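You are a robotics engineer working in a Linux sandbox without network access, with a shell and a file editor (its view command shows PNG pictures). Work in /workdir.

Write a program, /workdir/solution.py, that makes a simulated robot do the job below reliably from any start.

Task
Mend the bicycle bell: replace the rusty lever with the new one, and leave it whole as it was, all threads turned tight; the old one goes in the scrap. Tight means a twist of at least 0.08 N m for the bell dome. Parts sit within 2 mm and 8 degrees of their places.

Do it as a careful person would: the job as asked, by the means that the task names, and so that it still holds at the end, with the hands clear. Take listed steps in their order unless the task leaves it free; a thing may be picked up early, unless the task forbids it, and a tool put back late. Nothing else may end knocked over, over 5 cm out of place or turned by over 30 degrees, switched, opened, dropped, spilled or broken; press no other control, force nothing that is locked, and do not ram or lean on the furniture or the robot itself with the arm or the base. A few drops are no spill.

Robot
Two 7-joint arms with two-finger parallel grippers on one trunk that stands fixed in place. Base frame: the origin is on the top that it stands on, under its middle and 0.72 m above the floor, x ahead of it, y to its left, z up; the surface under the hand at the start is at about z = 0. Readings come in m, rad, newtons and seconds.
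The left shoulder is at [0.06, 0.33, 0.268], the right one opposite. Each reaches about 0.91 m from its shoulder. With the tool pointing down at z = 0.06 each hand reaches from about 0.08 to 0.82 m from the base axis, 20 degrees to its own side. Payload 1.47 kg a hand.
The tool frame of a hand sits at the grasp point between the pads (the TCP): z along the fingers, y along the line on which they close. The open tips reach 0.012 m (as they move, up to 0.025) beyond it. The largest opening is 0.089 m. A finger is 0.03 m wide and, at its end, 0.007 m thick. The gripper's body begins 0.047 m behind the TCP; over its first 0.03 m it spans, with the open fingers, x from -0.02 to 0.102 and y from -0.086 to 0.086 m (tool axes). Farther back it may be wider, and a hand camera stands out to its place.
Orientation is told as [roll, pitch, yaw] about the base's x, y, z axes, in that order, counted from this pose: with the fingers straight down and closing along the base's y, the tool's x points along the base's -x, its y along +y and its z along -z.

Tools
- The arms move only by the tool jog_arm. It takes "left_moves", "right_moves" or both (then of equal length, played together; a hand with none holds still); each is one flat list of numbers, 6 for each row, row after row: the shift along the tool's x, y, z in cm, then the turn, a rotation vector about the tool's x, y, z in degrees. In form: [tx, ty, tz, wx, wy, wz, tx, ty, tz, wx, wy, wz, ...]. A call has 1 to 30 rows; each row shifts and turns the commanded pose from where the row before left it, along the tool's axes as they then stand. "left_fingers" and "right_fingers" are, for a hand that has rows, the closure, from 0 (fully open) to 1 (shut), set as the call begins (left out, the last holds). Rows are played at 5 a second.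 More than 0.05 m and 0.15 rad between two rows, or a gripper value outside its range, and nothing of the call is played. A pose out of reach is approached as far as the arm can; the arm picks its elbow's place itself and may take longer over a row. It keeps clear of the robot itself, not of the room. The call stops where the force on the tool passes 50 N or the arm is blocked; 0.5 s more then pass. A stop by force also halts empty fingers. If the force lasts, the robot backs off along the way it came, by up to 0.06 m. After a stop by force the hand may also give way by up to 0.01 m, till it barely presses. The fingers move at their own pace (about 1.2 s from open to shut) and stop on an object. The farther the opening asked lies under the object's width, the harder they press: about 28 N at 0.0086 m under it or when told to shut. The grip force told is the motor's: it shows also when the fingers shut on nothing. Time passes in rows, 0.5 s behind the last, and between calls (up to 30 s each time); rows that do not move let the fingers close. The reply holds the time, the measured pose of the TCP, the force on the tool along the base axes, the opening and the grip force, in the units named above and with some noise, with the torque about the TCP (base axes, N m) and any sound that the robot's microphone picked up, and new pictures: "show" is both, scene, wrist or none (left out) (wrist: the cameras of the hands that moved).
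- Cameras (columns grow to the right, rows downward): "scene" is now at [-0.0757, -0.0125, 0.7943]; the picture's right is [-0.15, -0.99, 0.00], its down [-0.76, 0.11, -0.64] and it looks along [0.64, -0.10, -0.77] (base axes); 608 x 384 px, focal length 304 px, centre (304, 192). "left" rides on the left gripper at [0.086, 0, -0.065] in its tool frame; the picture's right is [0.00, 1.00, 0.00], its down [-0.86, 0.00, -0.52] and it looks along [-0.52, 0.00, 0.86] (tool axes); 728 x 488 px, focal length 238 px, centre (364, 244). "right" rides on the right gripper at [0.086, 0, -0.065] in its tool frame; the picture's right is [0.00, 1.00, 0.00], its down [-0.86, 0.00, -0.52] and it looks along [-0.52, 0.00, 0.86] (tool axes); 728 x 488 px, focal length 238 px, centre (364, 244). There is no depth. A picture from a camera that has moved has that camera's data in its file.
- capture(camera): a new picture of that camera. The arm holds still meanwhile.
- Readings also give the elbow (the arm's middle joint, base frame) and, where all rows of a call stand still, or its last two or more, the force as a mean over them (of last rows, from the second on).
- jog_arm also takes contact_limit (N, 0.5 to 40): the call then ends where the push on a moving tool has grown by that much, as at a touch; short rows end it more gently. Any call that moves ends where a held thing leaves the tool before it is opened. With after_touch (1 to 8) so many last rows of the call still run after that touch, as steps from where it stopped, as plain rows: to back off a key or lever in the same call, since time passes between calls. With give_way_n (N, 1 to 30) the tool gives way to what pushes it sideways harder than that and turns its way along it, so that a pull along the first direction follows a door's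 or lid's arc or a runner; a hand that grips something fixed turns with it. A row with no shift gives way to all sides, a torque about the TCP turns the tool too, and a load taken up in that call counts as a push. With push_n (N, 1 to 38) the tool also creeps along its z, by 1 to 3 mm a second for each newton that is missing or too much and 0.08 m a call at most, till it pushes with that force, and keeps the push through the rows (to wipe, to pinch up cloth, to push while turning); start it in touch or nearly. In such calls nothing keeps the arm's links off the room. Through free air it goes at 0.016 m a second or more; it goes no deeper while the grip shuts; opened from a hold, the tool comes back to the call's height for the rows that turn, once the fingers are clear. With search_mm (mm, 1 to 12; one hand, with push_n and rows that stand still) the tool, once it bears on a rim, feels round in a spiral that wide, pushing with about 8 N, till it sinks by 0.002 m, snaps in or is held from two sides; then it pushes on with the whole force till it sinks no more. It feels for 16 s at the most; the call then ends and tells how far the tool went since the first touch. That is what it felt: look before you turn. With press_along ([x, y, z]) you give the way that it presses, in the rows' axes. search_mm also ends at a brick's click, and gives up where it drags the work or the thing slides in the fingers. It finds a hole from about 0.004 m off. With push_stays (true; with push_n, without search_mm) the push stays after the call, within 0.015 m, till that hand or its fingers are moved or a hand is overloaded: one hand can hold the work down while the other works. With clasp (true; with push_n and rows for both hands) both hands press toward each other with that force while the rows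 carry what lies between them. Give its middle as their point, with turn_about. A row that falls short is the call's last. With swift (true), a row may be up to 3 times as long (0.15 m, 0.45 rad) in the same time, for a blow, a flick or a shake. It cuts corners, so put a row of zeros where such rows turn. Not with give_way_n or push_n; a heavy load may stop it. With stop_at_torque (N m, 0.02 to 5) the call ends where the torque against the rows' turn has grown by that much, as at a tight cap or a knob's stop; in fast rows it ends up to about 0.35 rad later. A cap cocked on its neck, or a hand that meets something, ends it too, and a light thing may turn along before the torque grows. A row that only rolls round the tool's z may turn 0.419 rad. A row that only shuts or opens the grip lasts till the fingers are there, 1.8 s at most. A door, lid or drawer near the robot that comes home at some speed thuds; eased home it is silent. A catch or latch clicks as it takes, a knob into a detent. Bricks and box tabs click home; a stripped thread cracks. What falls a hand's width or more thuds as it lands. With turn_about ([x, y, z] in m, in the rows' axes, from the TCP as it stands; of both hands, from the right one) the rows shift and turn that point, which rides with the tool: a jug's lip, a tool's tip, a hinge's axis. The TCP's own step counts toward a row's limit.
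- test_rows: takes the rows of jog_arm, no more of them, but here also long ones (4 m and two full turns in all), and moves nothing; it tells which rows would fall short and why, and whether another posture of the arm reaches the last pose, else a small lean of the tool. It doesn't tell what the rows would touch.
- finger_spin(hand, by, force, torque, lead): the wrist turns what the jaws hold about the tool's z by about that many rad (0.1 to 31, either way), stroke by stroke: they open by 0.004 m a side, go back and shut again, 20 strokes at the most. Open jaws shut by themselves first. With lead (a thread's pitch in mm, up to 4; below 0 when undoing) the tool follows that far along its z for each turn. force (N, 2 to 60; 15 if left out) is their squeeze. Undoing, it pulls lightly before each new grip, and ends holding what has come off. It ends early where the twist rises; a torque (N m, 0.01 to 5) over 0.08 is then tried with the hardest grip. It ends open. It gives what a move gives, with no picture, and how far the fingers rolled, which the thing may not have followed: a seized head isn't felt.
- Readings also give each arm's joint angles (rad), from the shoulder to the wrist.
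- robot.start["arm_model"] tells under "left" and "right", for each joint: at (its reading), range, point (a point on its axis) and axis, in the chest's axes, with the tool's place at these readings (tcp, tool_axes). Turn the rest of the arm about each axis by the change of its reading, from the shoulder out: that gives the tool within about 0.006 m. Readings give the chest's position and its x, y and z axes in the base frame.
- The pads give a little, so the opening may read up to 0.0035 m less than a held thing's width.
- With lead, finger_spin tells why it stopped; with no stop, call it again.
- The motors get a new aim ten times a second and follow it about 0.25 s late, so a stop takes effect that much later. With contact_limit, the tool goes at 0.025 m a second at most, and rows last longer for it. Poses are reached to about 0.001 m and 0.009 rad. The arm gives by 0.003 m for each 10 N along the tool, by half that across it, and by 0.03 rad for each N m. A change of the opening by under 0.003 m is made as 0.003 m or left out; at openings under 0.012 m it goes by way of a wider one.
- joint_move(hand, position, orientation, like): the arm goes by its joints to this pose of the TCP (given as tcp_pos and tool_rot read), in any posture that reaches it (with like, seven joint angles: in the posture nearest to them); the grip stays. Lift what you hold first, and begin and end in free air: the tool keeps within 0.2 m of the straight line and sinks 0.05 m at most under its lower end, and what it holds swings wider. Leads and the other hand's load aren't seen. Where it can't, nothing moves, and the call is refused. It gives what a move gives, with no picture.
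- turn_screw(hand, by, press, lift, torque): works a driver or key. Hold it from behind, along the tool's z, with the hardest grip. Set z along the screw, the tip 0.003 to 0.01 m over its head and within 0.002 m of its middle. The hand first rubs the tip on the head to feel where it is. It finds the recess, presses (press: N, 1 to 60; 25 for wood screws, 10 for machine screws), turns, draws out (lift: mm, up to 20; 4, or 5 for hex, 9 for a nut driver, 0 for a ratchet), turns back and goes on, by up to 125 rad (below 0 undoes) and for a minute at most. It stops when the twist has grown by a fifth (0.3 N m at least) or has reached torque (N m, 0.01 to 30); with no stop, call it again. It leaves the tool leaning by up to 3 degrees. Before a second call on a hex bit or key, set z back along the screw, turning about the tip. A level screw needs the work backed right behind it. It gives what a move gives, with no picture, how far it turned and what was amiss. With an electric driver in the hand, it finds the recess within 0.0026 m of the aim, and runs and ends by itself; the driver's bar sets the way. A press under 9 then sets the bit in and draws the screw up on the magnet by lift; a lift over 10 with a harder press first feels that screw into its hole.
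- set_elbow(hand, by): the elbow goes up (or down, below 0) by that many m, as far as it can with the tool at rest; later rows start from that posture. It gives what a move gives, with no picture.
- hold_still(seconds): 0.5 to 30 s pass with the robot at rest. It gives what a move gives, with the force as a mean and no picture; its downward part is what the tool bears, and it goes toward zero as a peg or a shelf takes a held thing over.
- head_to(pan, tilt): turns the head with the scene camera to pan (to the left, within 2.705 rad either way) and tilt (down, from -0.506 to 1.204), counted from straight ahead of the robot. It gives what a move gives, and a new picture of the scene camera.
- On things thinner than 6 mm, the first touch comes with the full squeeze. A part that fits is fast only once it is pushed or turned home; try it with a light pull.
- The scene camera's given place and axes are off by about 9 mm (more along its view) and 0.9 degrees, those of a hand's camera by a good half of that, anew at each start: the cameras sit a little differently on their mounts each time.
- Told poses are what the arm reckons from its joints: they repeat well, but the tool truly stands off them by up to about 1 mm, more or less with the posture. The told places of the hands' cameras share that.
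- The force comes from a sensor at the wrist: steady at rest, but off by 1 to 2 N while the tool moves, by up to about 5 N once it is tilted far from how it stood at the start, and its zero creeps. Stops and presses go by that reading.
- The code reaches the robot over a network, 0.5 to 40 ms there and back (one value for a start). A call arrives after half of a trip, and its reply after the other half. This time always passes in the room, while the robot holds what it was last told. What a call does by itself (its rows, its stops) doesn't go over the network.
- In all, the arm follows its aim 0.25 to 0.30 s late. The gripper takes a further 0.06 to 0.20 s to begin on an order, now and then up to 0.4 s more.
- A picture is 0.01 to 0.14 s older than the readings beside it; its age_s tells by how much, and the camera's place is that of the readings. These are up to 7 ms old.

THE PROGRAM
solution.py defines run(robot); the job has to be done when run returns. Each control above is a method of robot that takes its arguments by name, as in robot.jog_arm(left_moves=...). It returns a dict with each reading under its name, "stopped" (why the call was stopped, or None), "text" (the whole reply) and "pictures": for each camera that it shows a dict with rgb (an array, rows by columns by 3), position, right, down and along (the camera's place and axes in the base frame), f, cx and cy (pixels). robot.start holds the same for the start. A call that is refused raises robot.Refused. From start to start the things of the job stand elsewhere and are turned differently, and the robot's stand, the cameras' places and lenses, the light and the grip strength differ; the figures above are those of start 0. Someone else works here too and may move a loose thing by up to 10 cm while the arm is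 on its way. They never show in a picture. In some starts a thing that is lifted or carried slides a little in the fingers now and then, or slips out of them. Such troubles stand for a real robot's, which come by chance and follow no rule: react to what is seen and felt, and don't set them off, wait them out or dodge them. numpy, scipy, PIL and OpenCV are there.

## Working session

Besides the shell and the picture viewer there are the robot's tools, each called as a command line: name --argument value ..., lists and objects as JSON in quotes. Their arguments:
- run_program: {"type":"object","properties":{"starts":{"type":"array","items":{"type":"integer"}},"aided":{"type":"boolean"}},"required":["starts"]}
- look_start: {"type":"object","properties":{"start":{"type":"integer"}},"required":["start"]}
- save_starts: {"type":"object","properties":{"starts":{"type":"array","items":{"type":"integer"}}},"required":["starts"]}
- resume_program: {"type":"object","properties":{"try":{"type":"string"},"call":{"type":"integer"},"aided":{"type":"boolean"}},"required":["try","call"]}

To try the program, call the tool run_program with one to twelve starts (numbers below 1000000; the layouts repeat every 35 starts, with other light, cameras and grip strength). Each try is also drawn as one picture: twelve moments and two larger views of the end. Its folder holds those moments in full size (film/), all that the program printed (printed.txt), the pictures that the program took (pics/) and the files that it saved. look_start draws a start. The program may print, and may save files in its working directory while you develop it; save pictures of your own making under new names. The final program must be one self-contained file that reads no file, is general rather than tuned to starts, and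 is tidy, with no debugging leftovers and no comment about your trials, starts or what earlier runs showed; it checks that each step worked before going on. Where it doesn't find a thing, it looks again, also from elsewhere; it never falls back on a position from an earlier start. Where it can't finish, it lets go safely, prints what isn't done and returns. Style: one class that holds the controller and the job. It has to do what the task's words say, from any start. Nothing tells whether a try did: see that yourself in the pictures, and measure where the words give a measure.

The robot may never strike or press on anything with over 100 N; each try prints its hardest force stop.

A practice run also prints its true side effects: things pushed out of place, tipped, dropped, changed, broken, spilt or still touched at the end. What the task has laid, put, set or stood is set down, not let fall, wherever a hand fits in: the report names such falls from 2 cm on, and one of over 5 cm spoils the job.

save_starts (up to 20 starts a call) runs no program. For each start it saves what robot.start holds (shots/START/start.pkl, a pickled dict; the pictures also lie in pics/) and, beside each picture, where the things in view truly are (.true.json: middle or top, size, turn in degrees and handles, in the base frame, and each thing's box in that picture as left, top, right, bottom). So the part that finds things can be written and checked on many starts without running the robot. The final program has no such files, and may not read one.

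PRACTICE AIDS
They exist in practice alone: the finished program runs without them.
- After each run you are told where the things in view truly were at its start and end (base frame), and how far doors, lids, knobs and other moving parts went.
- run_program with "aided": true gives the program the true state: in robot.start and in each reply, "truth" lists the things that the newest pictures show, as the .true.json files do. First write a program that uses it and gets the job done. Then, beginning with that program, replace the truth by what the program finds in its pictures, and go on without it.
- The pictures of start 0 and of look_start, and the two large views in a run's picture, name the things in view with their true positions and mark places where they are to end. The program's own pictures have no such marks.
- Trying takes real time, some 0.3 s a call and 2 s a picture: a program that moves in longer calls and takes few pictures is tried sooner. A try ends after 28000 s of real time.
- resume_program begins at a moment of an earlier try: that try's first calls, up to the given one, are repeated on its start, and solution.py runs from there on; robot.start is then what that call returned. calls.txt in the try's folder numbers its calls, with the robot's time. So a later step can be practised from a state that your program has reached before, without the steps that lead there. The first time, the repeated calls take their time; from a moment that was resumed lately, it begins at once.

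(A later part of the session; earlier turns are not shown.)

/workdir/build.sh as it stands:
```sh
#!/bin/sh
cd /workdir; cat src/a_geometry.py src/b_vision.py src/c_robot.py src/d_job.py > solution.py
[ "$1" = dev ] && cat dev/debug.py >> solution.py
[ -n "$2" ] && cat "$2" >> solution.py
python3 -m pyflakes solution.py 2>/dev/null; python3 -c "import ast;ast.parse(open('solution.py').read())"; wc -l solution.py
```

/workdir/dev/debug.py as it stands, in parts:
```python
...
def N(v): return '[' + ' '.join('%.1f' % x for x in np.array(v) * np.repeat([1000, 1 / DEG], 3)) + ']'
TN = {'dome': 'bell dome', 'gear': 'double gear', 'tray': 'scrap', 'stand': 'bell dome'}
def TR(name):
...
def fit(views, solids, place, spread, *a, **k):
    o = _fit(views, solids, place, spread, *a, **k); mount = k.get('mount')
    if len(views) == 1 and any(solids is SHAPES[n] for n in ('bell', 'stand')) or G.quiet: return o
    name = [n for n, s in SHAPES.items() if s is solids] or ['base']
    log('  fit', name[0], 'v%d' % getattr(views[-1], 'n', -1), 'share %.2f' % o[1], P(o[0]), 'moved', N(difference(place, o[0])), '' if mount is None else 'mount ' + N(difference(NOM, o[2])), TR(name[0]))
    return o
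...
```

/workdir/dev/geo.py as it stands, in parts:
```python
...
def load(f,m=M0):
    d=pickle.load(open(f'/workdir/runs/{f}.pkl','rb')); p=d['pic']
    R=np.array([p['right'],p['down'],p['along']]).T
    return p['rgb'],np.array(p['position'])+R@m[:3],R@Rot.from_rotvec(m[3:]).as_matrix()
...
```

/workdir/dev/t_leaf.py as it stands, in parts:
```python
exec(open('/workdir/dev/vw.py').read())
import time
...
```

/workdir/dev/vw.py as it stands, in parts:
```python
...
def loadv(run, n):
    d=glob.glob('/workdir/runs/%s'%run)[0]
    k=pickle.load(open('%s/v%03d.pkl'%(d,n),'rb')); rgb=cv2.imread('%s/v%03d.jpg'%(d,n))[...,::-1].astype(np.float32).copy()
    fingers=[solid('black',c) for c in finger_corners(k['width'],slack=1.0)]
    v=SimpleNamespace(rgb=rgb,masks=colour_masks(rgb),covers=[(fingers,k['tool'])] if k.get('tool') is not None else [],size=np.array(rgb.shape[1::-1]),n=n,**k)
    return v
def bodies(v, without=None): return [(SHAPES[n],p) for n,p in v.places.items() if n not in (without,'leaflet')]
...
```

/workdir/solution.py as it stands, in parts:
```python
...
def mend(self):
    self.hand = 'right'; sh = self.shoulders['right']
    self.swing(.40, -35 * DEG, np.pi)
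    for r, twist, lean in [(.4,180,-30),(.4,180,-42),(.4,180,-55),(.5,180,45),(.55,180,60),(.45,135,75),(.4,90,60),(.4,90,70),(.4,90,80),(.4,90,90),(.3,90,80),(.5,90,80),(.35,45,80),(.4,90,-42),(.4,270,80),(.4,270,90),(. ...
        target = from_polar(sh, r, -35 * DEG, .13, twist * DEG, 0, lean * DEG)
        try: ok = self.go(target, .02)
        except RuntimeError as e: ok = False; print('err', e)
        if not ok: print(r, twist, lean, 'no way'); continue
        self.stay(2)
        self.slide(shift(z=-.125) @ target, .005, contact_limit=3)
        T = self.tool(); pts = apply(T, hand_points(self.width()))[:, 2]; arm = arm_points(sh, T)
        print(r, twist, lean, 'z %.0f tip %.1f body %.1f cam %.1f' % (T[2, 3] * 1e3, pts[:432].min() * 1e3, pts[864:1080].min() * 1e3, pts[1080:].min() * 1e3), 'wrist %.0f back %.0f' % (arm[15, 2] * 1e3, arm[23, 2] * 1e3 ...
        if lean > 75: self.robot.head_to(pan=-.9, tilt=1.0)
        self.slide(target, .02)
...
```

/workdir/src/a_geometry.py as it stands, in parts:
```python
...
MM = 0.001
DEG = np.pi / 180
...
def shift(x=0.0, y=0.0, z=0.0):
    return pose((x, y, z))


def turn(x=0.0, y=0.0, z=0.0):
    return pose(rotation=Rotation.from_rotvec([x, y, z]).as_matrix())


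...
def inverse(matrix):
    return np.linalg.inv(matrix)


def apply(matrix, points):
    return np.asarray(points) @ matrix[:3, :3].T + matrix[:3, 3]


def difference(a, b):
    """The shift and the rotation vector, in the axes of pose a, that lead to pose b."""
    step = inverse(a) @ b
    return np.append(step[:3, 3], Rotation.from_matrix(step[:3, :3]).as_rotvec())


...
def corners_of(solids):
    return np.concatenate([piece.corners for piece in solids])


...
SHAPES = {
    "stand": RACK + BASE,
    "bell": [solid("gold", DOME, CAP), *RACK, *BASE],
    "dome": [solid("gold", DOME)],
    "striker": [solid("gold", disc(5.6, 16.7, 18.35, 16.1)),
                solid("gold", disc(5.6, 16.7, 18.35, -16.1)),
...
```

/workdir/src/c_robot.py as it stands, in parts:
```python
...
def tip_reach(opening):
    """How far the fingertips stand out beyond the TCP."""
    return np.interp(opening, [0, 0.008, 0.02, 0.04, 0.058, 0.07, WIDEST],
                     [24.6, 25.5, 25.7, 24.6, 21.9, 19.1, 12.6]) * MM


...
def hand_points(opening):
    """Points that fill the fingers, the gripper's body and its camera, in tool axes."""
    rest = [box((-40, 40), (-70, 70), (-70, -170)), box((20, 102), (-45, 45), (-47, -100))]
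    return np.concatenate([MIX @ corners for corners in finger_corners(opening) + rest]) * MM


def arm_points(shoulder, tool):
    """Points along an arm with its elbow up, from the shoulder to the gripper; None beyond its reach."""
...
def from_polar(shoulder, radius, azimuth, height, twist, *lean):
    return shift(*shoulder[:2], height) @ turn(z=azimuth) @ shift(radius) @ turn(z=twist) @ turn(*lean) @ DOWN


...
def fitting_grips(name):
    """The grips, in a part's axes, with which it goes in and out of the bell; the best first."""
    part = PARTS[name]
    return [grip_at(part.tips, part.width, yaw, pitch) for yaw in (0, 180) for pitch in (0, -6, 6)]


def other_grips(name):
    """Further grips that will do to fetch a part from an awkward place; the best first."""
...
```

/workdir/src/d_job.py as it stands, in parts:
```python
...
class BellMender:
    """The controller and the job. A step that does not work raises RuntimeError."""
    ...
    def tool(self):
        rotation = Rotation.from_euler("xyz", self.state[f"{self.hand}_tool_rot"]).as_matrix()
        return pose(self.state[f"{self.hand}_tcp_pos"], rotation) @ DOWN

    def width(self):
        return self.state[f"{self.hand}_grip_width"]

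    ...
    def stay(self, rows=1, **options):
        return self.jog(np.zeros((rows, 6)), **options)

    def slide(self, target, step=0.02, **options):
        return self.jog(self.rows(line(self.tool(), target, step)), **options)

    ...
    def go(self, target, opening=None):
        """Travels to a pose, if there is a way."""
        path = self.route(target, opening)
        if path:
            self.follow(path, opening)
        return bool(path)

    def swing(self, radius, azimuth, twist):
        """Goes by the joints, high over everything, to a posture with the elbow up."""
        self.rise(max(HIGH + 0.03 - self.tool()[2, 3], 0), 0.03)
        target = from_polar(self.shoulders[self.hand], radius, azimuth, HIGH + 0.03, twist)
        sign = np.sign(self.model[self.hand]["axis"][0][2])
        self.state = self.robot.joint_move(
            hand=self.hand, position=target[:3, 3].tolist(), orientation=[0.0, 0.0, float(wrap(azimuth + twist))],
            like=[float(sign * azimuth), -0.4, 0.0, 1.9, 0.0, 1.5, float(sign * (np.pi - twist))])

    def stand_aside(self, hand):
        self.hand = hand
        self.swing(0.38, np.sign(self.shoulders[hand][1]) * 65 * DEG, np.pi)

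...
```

run_program --starts '[0]' --aided true

```text
start 0: the program ran to its end; ended at 168 s after 101 calls; force stops 0; side effects: none; picture: runs/023_start0/film.png
truly, at the start (base frame, m): new lever middle [0.392, -0.171, 0.007], turned 112.0 degrees; bell dome middle [0.55, -0.07, 0.084], turned 0.0 degrees; rusty lever middle [0.544, -0.098, 0.073], turned 0.0 degrees; bikebell scrap top [0.81, -0.06, 0.004], turned 0.0 degrees; leaflet middle [0.628, 0.165, 0.133], turned 5.0 degrees
truly, at the end (base frame, m): new lever middle [0.392, -0.171, 0.007], turned 112.0 degrees; bell dome middle [0.55, -0.07, 0.084], turned 0.0 degrees; rusty lever middle [0.544, -0.098, 0.073], turned 0.0 degrees; bikebell scrap top [0.81, -0.06, 0.004], turned 0.0 degrees; leaflet middle [0.628, 0.165, 0.133], turned 5.0 degrees
0.4 180 -30 z 6 tip -24.3 body 46.0 cam -5.0 wrist 257 back 219 elb 491/492 [-0.5  0.5 -0.1  2.   0.1  1.1 -0.1] dz 0 None
0.4 180 -42 z 5 tip -23.8 body 29.8 cam -28.8 wrist 239 back 188 elb 453/454 [-0.5  0.7 -0.1  1.7  0.1  1.4 -0. ] dz 0 None
0.4 180 -55 z 4 tip -23.3 body 10.6 cam -53.4 wrist 207 back 145 elb 400/401 [-0.5  0.9 -0.1  1.4  0.1  1.7 -0.1] dz 0 None
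0.5 180 45 z 6 tip -23.4 body 26.2 cam 52.6 wrist 126 back 180 elb 473/473 [-0.7  0.6  0.1  2.6  0.  -0.8 -0. ] dz 0 None
0.55 180 60 z 76 tip 50.3 body 75.1 cam 116.2 wrist 131 back 197 elb 472/472 [-0.6  0.6  0.   2.5  0.  -1.1 -0. ] dz 0 stopped in row 17 (right hand): 
0.45 135 75 z 61 tip 39.6 body 40.4 cam 92.4 wrist 120 back 125 elb 399/470 [-0.1  0.9  0.   2.3  1.3 -1.4  0.1] dz 0 stopped in row 20 (right hand): 
0.4 90 60 z 5 tip -20.6 body 5.3 cam 45.9 wrist 145 back 128 elb 348/459 [-0.2  1.1  0.1  1.6  2.1 -1.4 -0.3] dz 0 None
0.4 90 70 z 34 tip 10.9 body 20.7 cam 68.9 wrist 135 back 121 elb 337/448 [-0.1  1.2  0.   1.6  2.2 -1.5 -0.3] dz 0 stopped in row 22 (right hand): 
0.4 90 80 z 84 tip 64.2 body 56.4 cam 111.5 wrist 136 back 128 elb 336/445 [ 0.1  1.2 -0.2  1.6  2.3 -1.5 -0.4] dz 0 stopped in row 12 (right hand): 
err the hand did not get to where it was sent
0.4 90 90 no way
0.3 90 80 z 99 tip 79.9 body 71.9 cam 127.0 wrist 153 back 142 elb 390/482 [ 0.2  1.  -0.2  2.   2.4 -1.4 -0.2] dz 0 stopped in row 8 (right hand): t
0.5 90 80 z 78 tip 59.1 body 51.3 cam 106.3 wrist 128 back 122 elb 215/401 [-0.   1.6 -0.5  0.7  2.5 -1.6 -1. ] dz 0 stopped in row 12 (right hand): 
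0.35 45 80 no way
0.4 90 -42 z 96 tip 66.4 body 121.1 cam 62.6 wrist 295 back 280 elb 382/544 [-1.8  1.1  1.2  1.8  2.8 -1.  -1.5] dz 0 stopped in row 9 (right hand): t
0.4 270 80 no way
0.4 270 90 z 133 tip 117.2 body 94.9 cam 154.3 wrist 142 back 141 elb 473/449 [-1.5  0.6  0.3  2.1  0.9  1.7 -2.6] dz 0 stopped in row 2 (right hand): t
0.3 315 75 z 114 tip 92.9 body 91.6 cam 144.4 wrist 210 back 176 elb 474/465 [-1.3  0.6  0.4  1.9  0.3  1.8 -2.8] dz 0 stopped in row 4 (right hand): t
0.4 270 -42 z 5 tip -24.5 body 29.5 cam -29.0 wrist 203 back 188 elb 483/505 [-1.1  0.6  0.9  2.3 -1.3  1.3 -0.3] dz 0 None
```

```bash
cd /workdir; grep "stopped" runs/023_start0/log.txt | sed -E 's/  */ /g' | cut -c1-260 | head -12; grep "~" runs/023_start0/log.txt | cut -c1-260; ls runs/023_start0/pics | head -20
```

```text
 27 56.5 . r jog_a 26 {'contact_limit': 3} (509.9 -647.0 76.0 y145.4 t60.7) F [-0.2 -0.4 -0.2] Tz 0.05 w20.3 el 5 the right forearm leant on something, up to 53 N hardest press of base, trunk or arm so far: 53 N stops so far: 1 stopped in row 17 (right hand): 
 33 67.2 . r jog_a 26 {'contact_limit': 3} (428.4 -586.9 60.8 y100.2 t74.9) F [-0.1 -0.2 -0.6] Tz 0.0 w20.3 el 88 the right wrist leant on something, up to 54 N hardest press of base, trunk or arm so far: 53 N stops so far: 2 stopped in row 20 (right hand): th
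 45 88.3 . r jog_a 25 {'contact_limit': 3} (389.7 -558.7 34.1 y53.8 t69.4) F [-0.3 -0.4 -0.4] Tz -0.01 w20.3 el 124 the right forearm leant on something, up to 44 N hardest press of base, trunk or arm so far: 53 N stops so far: 3 stopped in row 22 (right hand)
 51 95.6 . r jog_a 25 {'contact_limit': 3} (388.8 -559.9 83.6 y53.5 t79.7) F [-0.1 -0.4 -0.2] Tz -0.03 w20.3 el 120 the right forearm leant on something, up to 31 N hardest press of base, trunk or arm so far: 53 N stops so far: 4 stopped in row 12 (right hand)
 55 99.8 . r jog_a 4 {'right_fingers': 0.78} (387.8 -559.5 131.8 y28.7 t89.8) F [ 0.1 -0.7 -0.6] Tz -0.09 w20.3 el 123 the right forearm leant on something, up to 17 N hardest press of base, trunk or arm so far: 53 N stops so far: 5 stopped in row 4 (right han
 60 105.5 . r jog_a 25 {'contact_limit': 3} (305.2 -501.4 99.2 y54.5 t80.0) F [0.2 0.2 0.8] Tz -0.02 w20.3 el 111 hardest press of base, trunk or arm so far: 53 N stops so far: 5 stopped in row 8 (right hand): F changed by as much as was asked; the commanded p
 67 114.4 . r jog_a 25 {'contact_limit': 3} (468.8 -617.0 78.4 y55.1 t79.9) F [-0.2 -0.3 -0.1] Tz -0.02 w20.3 el 188 the right forearm leant on something, up to 20 N hardest press of base, trunk or arm so far: 53 N stops so far: 6 stopped in row 12 (right hand
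 77 126.5 . r jog_a 26 {'contact_limit': 3} (387.1 -559.8 95.5 y55.3 t41.8) F [0. 0. 0.] Tz -0.01 w20.3 el 250 hardest press of base, trunk or arm so far: 53 N stops so far: 6 stopped in row 9 (right hand): F changed by as much as was asked; the commanded pose
 88 145.9 . r jog_a 26 {'contact_limit': 3} (386.6 -559.9 133.1 y-136.8 t88.2) F [ 0.1 0.3 -0.5] Tz -0.02 w20.3 el 45 hardest press of base, trunk or arm so far: 53 N stops so far: 6 stopped in row 2 (right hand): F changed by as much as was asked; the command
 94 152.5 . r jog_a 25 {'contact_limit': 3} (305.1 -501.9 114.1 y-75.9 t75.6) F [ 0.1 -0.2 -0.1] Tz 0.0 w20.3 el 33 hardest press of base, trunk or arm so far: 53 N stops so far: 6 stopped in row 4 (right hand): F changed by as much as was asked; the commanded
  70  116.5    ~ right hand would fall short: row 3, 4, 5, 6, 7, 8 (row 3: joint 5, 6 at its end (1 is at the shoulder); short by 0.01 m and 0.052 rad; another posture of the arm reaches the last pose)
  79  127.4    ~ right hand would fall short: row 17, 18, 19, 20, 21, 22, 23 (row 17: joint 7 at its end (1 is at the shoulder); short by 0.001 m and 0.105 rad; another posture of the arm reaches the last pose)
000_left.json
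000_left.png
000_right.json
000_right.png
000_scene.json
000_scene.png
066_scene.json
066_scene.png
076_scene.json
076_scene.png
084_scene.json
084_scene.png
108_scene.json
108_scene.png
```

View /workdir/runs/023_start0/film.png

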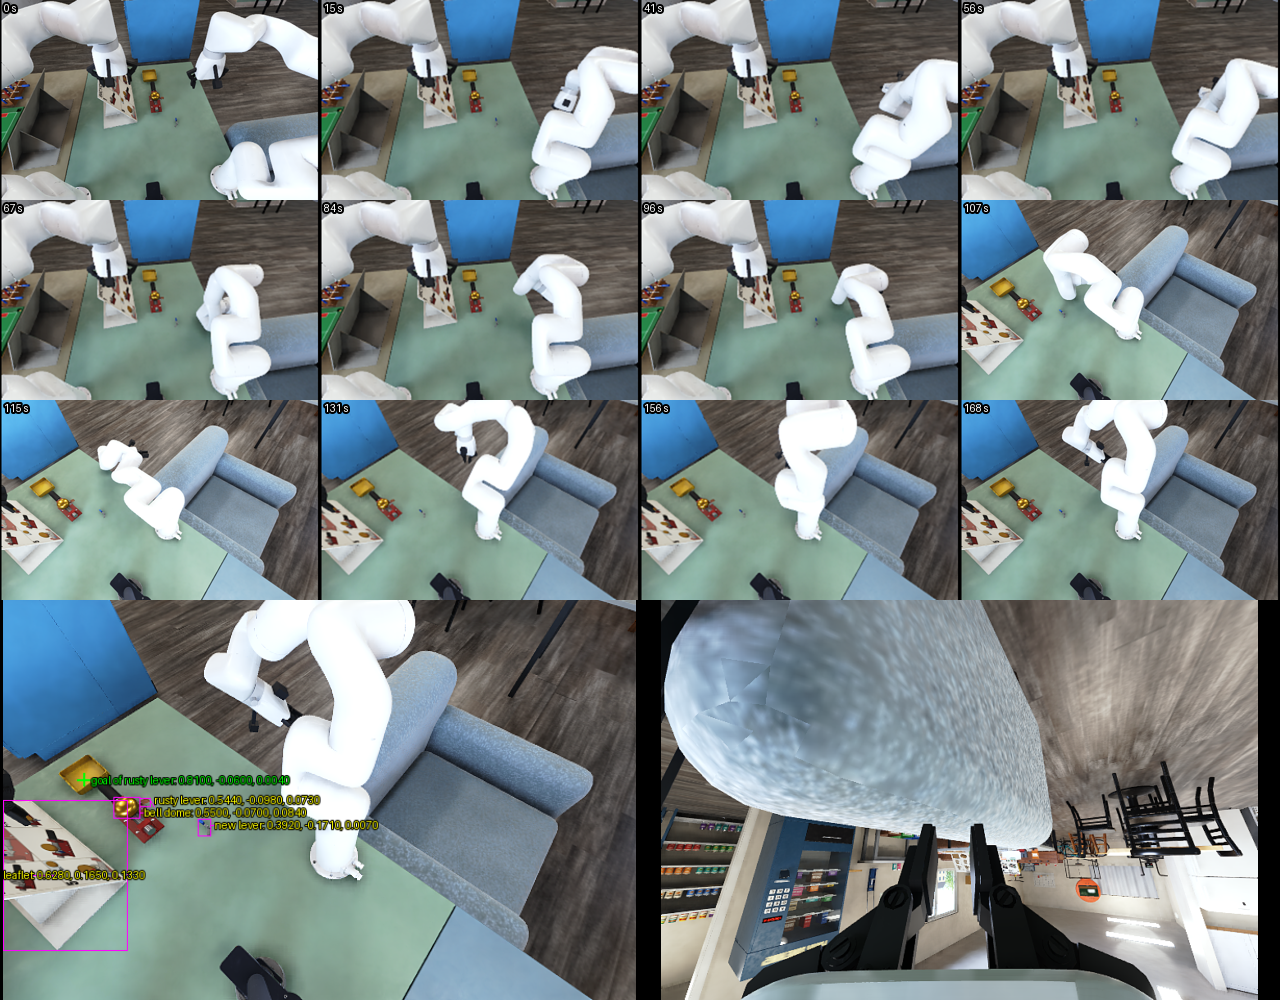

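```bash
cd /workdir
cat > dev/x_lean.py <<'E'

def mend(self):
    self.stand_aside('left')
    self.hand = 'right'; sh = self.shoulders['right']
    for az, r, twist, lean in [(50,.36,180,-30),(50,.36,180,-42),(50,.36,180,-50),(50,.36,90,-42),(50,.36,90,60),(50,.36,90,70),(50,.36,90,80),(50,.36,90,90),(50,.36,120,80),(55,.3,60,80),(50,.36,270,-42),(50,.36,270,60),(50,.36,270,70),(50,.36,270,80),(50,.36,270,90),(50,.36,240,80),(55,.3,300,80)]:
        target = from_polar(sh, r, az * DEG, .13, twist * DEG, 0, lean * DEG)
        if lean < 0: self.swing(r, az * DEG, twist * DEG)
        try: ok = self.go(target, .02)
        except RuntimeError as e: ok = False; print('err', e)
        if not ok: print(r, twist, lean, 'no way'); continue
        self.stay(2)
        self.slide(shift(z=-.125) @ target, .005, contact_limit=3)
        T = self.tool(); pts = apply(T, hand_points(self.width()))[:, 2]; arm = arm_points(sh, T)
        t = self.state['text']; k = t.find('leant')
        print(r, twist, lean, 'z %.0f tip %.1f body %.1f cam %.1f' % (T[2, 3] * 1e3, pts[:432].min() * 1e3, pts[864:1080].min() * 1e3, pts[1080:].min() * 1e3), 'wrist %.0f back %.0f' % (arm[15, 2] * 1e3, arm[23, 2] * 1e3), 'elb %.0f/%.0f' % (self.state['right_elbow'][2] * 1e3, arm[7, 2] * 1e3), np.round(self.state['right_joint angles'], 1), t[k - 9:k + 5] if k > 0 else str(self.state['stopped'])[31:50])
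        self.slide(target, .02)
BellMender.mend = mend
E
sed -i 's/self.swing(0.38, np.sign(self.shoulders\[hand\]\[1\]) \* 65 \* DEG, np.pi)/self.swing(0.26, np.sign(self.shoulders[hand][1]) * 65 * DEG, np.pi, 0.45)/; s/def swing(self, radius, azimuth, twist):/def swing(self, radius, azimuth, twist, height=HIGH + 0.03):/; s/target = from_polar(self.shoulders\[self.hand\], radius, azimuth, HIGH + 0.03, twist)/target = from_polar(self.shoulders[self.hand], radius, azimuth, height, twist)/' src/d_job.py
./build.sh dev dev/x_lean.py
```

```text
1319 solution.py
```

run_program --starts '[0]' --aided true

```text
start 0: the program ran to its end; ended at 195 s after 100 calls; force stops 0; side effects: none; picture: runs/024_start0/film.png
truly, at the start (base frame, m): new lever middle [0.392, -0.171, 0.007], turned 112.0 degrees; bell dome middle [0.55, -0.07, 0.084], turned 0.0 degrees; rusty lever middle [0.544, -0.098, 0.073], turned 0.0 degrees; bikebell scrap top [0.81, -0.06, 0.004], turned 0.0 degrees; leaflet middle [0.628, 0.165, 0.133], turned 5.0 degrees
truly, at the end (base frame, m): new lever middle [0.392, -0.171, 0.007], turned 112.0 degrees; bell dome middle [0.55, -0.07, 0.084], turned 0.0 degrees; rusty lever middle [0.544, -0.098, 0.073], turned 0.0 degrees; bikebell scrap top [0.81, -0.06, 0.004], turned 0.0 degrees
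0.36 180 -30 z 30 tip 0.2 body 70.1 cam 19.0 wrist 281 back 243 elb 519/519 [ 0.8  0.4  0.   2.1 -0.   1.1  0. ]  the force on the t
0.36 180 -42 z 29 tip 0.2 body 54.7 cam -3.8 wrist 264 back 213 elb 489/489 [ 0.8  0.6  0.   1.9 -0.   1.4  0. ]  the force on the t
0.36 180 -50 z 32 tip 3.7 body 46.1 cam -16.1 wrist 249 back 191 elb 466/466 [ 0.8  0.7  0.   1.8 -0.   1.6  0. ]  the force on the t
0.36 90 -42 z 29 tip 0.3 body 54.2 cam -4.4 wrist 229 back 212 elb 534/529 [ 0.8  0.3 -0.3  2.4  1.   1.   0.5]  the force on the t
0.36 90 60 z 26 tip 0.1 body 25.8 cam 66.5 wrist 168 back 149 elb 497/485 [ 1.   0.5  0.4  2.3 -1.   1.4  2.9]  the force on the t
0.36 90 70 z 24 tip 1.2 body 10.6 cam 59.0 wrist 124 back 109 elb 471/451 [ 1.1  0.7  0.3  2.2 -1.1  1.6  2.9]  the force on the t
0.36 90 80 z 40 tip 20.9 body 12.9 cam 68.0 wrist 92 back 83 elb 451/423 [ 1.2  0.7  0.3  2.1 -1.1  1.7  3. ]  the force on the t
0.36 90 90 z 55 tip 40.1 body 15.3 cam 75.3 wrist 56 back 56 elb 429/391 [ 1.3  0.8  0.3  2.  -1.1  1.9  3. ]  the force on the t
0.36 120 80 z 92 tip 72.9 body 64.6 cam 119.8 wrist 137 back 135 elb 523/486 [ 1.2  0.4  0.4  2.6 -1.4  1.6  2.9] 
0.3 60 80 z 40 tip 20.7 body 12.8 cam 67.9 wrist 103 back 83 elb 435/410 [ 1.2  0.8  0.2  1.9 -0.7  1.8  3. ]  the force on the t
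0.36 270 -42 z 29 tip 0.2 body 54.6 cam -4.0 wrist 229 back 213 elb 535/530 [ 1.   0.3  0.3  2.4 -0.9  1.  -0.5]  the force on the t
0.36 270 60 z 26 tip 0.1 body 25.7 cam 66.5 wrist 167 back 149 elb 497/485 [ 0.7  0.5 -0.4  2.3  1.1  1.4 -2.9]  the force on the t
0.36 270 70 z 24 tip 0.6 body 10.2 cam 58.6 wrist 124 back 109 elb 469/451 [ 0.7  0.7 -0.4  2.2  1.1  1.6 -2.9]  the force on the t
0.36 270 80 z 40 tip 20.9 body 12.8 cam 67.9 wrist 92 back 83 elb 450/423 [ 0.6  0.7 -0.3  2.1  1.1  1.7 -3. ]  the force on the t
0.36 270 90 z 56 tip 41.0 body 16.0 cam 76.0 wrist 56 back 56 elb 428/391 [ 0.5  0.8 -0.3  2.   1.1  1.9 -3. ]  the force on the t
0.36 240 80 z 40 tip 20.8 body 13.1 cam 68.1 wrist 86 back 84 elb 488/437 [ 0.5  0.6 -0.3  2.5  1.5  1.6 -3.1]  the force on the t
0.3 300 80 z 41 tip 21.4 body 13.6 cam 68.6 wrist 104 back 84 elb 439/411 [ 0.6  0.8 -0.1  1.9  0.6  1.8 -3. ]  the force on the t
```

```bash
cd /workdir
cat > /tmp/a.py <<'E'
exec(open('/workdir/dev/vw.py').read())
TN = {'dome': 'bell dome', 'gear': 'double gear'}
R=[]
for d in sorted(glob.glob('/workdir/runs/021_*')):
    run=os.path.basename(d)
    for f in sorted(glob.glob(d+'/v*.pkl')):
        n=int(f[-7:-4]); k=pickle.load(open(f,'rb'))
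        if not k['load']: continue
        v=loadv(run,n); name=v.load
        g=min(fitting_grips(name)+other_grips(name),key=lambda g:np.linalg.norm(difference(inverse(g.tool),v.held)*[1,1,1,.03,.03,.03]))
        held=inverse(g.tool); held[1,3]=v.held[1,3]
        axes=v.tool@shift(z=tip_reach(g.width)-4*MM)
        o=[]
        for sp in ((3,1,.3,.5,1,1),(2,1,2,1,6,1),(1,1,1,1,8,1)):
            p,sh,_=max((fit([v],SHAPES[name],axes@turn(y=a*DEG)@inverse(axes)@v.tool@held,sp,bodies(v),axes=axes) for a in ((0,) if sp[4]<2 else (0,-7,7))),key=lambda r:r[1])
            dd=difference(axes,p@inverse(v.tool@held)@axes)*np.repeat([1000,1/DEG],3)
            o.append('%.2f x%4.1f z%4.1f p%5.1f'%(sh,dd[0],dd[2],dd[4]))
        t=v.truth[TN.get(name,name)]; c=apply(v.tool@held,(corners_of(SHAPES[name]).max(0)+corners_of(SHAPES[name]).min(0))/2)
        R.append((name,run[9:],n,' | '.join(o),'true t%d dz%.1f'%(t['tilt'],1000*(t['centre'][2]-c[2]))))
for r in sorted(R): print('%-7.7s %-2s %2d'%r[:3],*r[3:])
E
python3 /tmp/a.py
```

```text
dome    2   8 0.62 x-1.3 z-1.2 p -2.4 | 0.91 x 0.5 z-3.2 p -0.4 | 0.92 x 0.4 z-3.0 p -0.6 true t1 dz2.2
dome    2  32 0.91 x 0.9 z-0.5 p -0.4 | 0.97 x 1.4 z-0.9 p  0.4 | 0.94 x 1.2 z-0.8 p  0.1 true t0 dz-0.1
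dome    2  34 0.97 x-0.4 z-0.4 p -0.3 | 0.98 x 0.0 z-0.8 p  0.7 | 0.98 x-0.1 z-0.7 p  0.4 true t0 dz0.3
dome    2  35 0.92 x-0.3 z-0.3 p -0.5 | 0.98 x 0.1 z-0.8 p  0.5 | 0.97 x 0.1 z-0.7 p  0.3 true t0 dz-0.3
dome    27  8 0.88 x-0.4 z-1.0 p -1.6 | 0.98 x 0.5 z-2.0 p  0.1 | 0.98 x 0.4 z-1.9 p -0.1 true t0 dz1.2
dome    27 36 0.94 x 0.6 z-0.2 p -0.0 | 0.96 x 0.9 z-0.5 p  0.6 | 0.95 x 0.7 z-0.3 p  0.3 true t0 dz-0.3
dome    27 37 0.93 x 0.7 z-0.1 p  0.4 | 0.97 x 0.9 z-0.4 p  0.9 | 0.96 x 0.8 z-0.3 p  0.8 true t1 dz0.2
dome    5   8 0.89 x-0.9 z-1.1 p -1.6 | 0.93 x 0.1 z-2.1 p  0.1 | 0.92 x-0.0 z-2.0 p -0.1 true t0 dz2.1
dome    9   8 0.95 x-1.1 z-0.9 p -1.6 | 0.97 x-0.3 z-1.8 p -0.0 | 0.97 x-0.5 z-1.6 p -0.3 true t0 dz1.4
gear    2  11 1.00 x-1.0 z-0.0 p -0.1 | 1.00 x-0.4 z-0.5 p  0.1 | 1.00 x-0.4 z-0.5 p  0.1 true t0 dz0.2
gear    2  20 0.74 x-1.2 z-0.0 p  0.2 | 0.74 x-0.1 z-0.9 p  1.9 | 0.77 x-0.5 z-0.6 p  1.0 true t0 dz0.9
gear    2  22 0.93 x-0.4 z-0.0 p -0.2 | 0.88 x-0.1 z-0.3 p -0.5 | 0.91 x-0.1 z-0.2 p -0.8 true t0 dz0.2
gear    2  23 0.86 x-0.5 z-0.1 p -0.8 | 0.91 x-0.5 z-0.1 p -2.7 | 0.91 x-0.4 z-0.3 p -2.6 true t0 dz0.6
gear    27 11 0.86 x-0.3 z 0.0 p  0.2 | 0.95 x 0.2 z-0.4 p  0.9 | 0.95 x-0.0 z-0.2 p  0.7 true t0 dz0.4
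gear    27 26 0.91 x 0.8 z 0.0 p  0.1 | 0.93 x 0.7 z 0.2 p  1.2 | 0.90 x 0.4 z 0.4 p -0.0 true t0 dz-0.3
gear    27 27 0.91 x 0.9 z 0.0 p  0.3 | 0.90 x 0.6 z 0.3 p  0.5 | 0.90 x 0.6 z 0.4 p  0.3 true t0 dz0.5
gear    5  11 0.84 x-0.6 z-0.0 p -0.1 | 0.86 x-0.2 z-0.3 p -1.4 | 0.93 x-0.2 z-0.3 p -1.2 true t0 dz0.5
gear    9  11 0.68 x-1.6 z-0.0 p -0.3 | 0.73 x-1.1 z-0.6 p -5.3 | 0.76 x-0.9 z-0.8 p -5.1 true t0 dz0.4
new lev 2  16 0.87 x-1.2 z-0.0 p -0.6 | 0.91 x-1.1 z-0.9 p -2.0 | 0.89 x-1.0 z-0.9 p -1.8 true t0 dz1.4
new lev 2  17 0.72 x-1.2 z-0.1 p -0.4 | 0.66 x 2.1 z-3.3 p  1.4 | 0.79 x-0.7 z-1.0 p -1.1 true t1 dz0.6
new lev 27 20 0.83 x-0.2 z 0.1 p -0.2 | 0.82 x-0.2 z 0.2 p -0.2 | 0.82 x-0.4 z 0.4 p -0.5 true t0 dz0.5
new lev 27 22 0.78 x-0.7 z-0.0 p -0.5 | 0.80 x-0.7 z-0.1 p -0.8 | 0.80 x-0.7 z-0.2 p -0.9 true t0 dz0.1
new lev 27 23 0.81 x-0.5 z-0.1 p -0.1 | 0.78 x 2.5 z-2.8 p  3.2 | 0.81 x-0.1 z-0.5 p  0.1 true t0 dz1.0
new lev 5  16 0.87 x 0.2 z-0.1 p -0.2 | 0.89 x 0.3 z-0.3 p -0.3 | 0.88 x 0.2 z-0.1 p -0.4 true t0 dz1.1
new lev 5  17 0.78 x 2.4 z-0.0 p -1.1 | 0.89 x 0.3 z 1.4 p -5.8 | 0.86 x 0.6 z 1.1 p -5.3 true t5 dz-2.4
new lev 9  16 0.72 x-0.9 z 0.0 p -0.2 | 0.92 x-1.1 z 2.5 p -7.2 | 0.90 x 0.1 z 0.9 p -7.8 true t11 dz-4.8
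new lev 9  17 0.82 x-0.3 z 0.1 p -0.1 | 0.99 x-1.5 z 3.1 p -4.1 | 0.94 x 0.0 z 1.3 p -6.0 true t8 dz-3.2
rusty l 2  13 0.85 x 0.2 z-0.1 p -0.4 | 0.87 x 1.2 z-1.0 p -0.0 | 0.88 x 0.9 z-0.7 p -0.0 true t15 dz0.1
rusty l 27 13 0.84 x 0.2 z 0.0 p  0.0 | 0.91 x 1.4 z-1.1 p  1.4 | 0.89 x 0.9 z-0.5 p  0.9 true t0 dz0.5
rusty l 5  13 0.85 x-0.6 z 0.0 p -0.5 | 0.88 x 1.2 z-1.5 p  1.0 | 0.86 x 0.2 z-0.7 p  0.0 true t25 dz-0.2
rusty l 9  13 0.87 x-0.7 z 0.1 p -0.6 | 0.93 x 0.3 z-0.9 p  0.2 | 0.89 x-0.1 z-0.5 p -0.3 true t6 dz1.1
striker 2  10 0.90 x 0.0 z 0.0 p  0.3 | 0.90 x-0.3 z 0.4 p  0.0 | 0.90 x-0.1 z 0.2 p  0.2 true t0 dz-0.2
striker 2  26 0.90 x-1.0 z-0.0 p -0.2 | 0.90 x-0.9 z-0.1 p -0.1 | 0.90 x-0.6 z-0.4 p  0.1 true t0 dz1.2
striker 2  27 0.81 x-1.0 z-0.0 p -0.4 | 0.80 x-0.8 z-0.2 p -0.4 | 0.80 x-0.6 z-0.4 p -0.2 true t0 dz0.1
striker 27 10 0.71 x-1.5 z-0.0 p -0.6 | 0.74 x-1.6 z 0.1 p -0.9 | 0.74 x-1.0 z-0.5 p -0.3 true t0 dz0.3
striker 27 30 0.77 x 0.2 z 0.0 p -0.1 | 0.77 x 0.1 z 0.2 p -0.2 | 0.77 x 0.1 z 0.2 p -0.2 true t0 dz0.3
striker 27 31 0.89 x 0.2 z 0.0 p  0.3 | 0.89 x 0.2 z 0.0 p  0.4 | 0.89 x 0.2 z 0.1 p  0.3 true t0 dz-0.0
striker 5  10 0.89 x-1.4 z-0.0 p  0.2 | 0.89 x-0.8 z-0.5 p  0.6 | 0.89 x-0.6 z-0.6 p  0.7 true t0 dz0.6
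striker 9  10 0.91 x-0.3 z 0.1 p  0.4 | 0.89 x-0.9 z 0.7 p -0.0 | 0.86 x-0.4 z 0.2 p  0.5 true t0 dz-0.2
```

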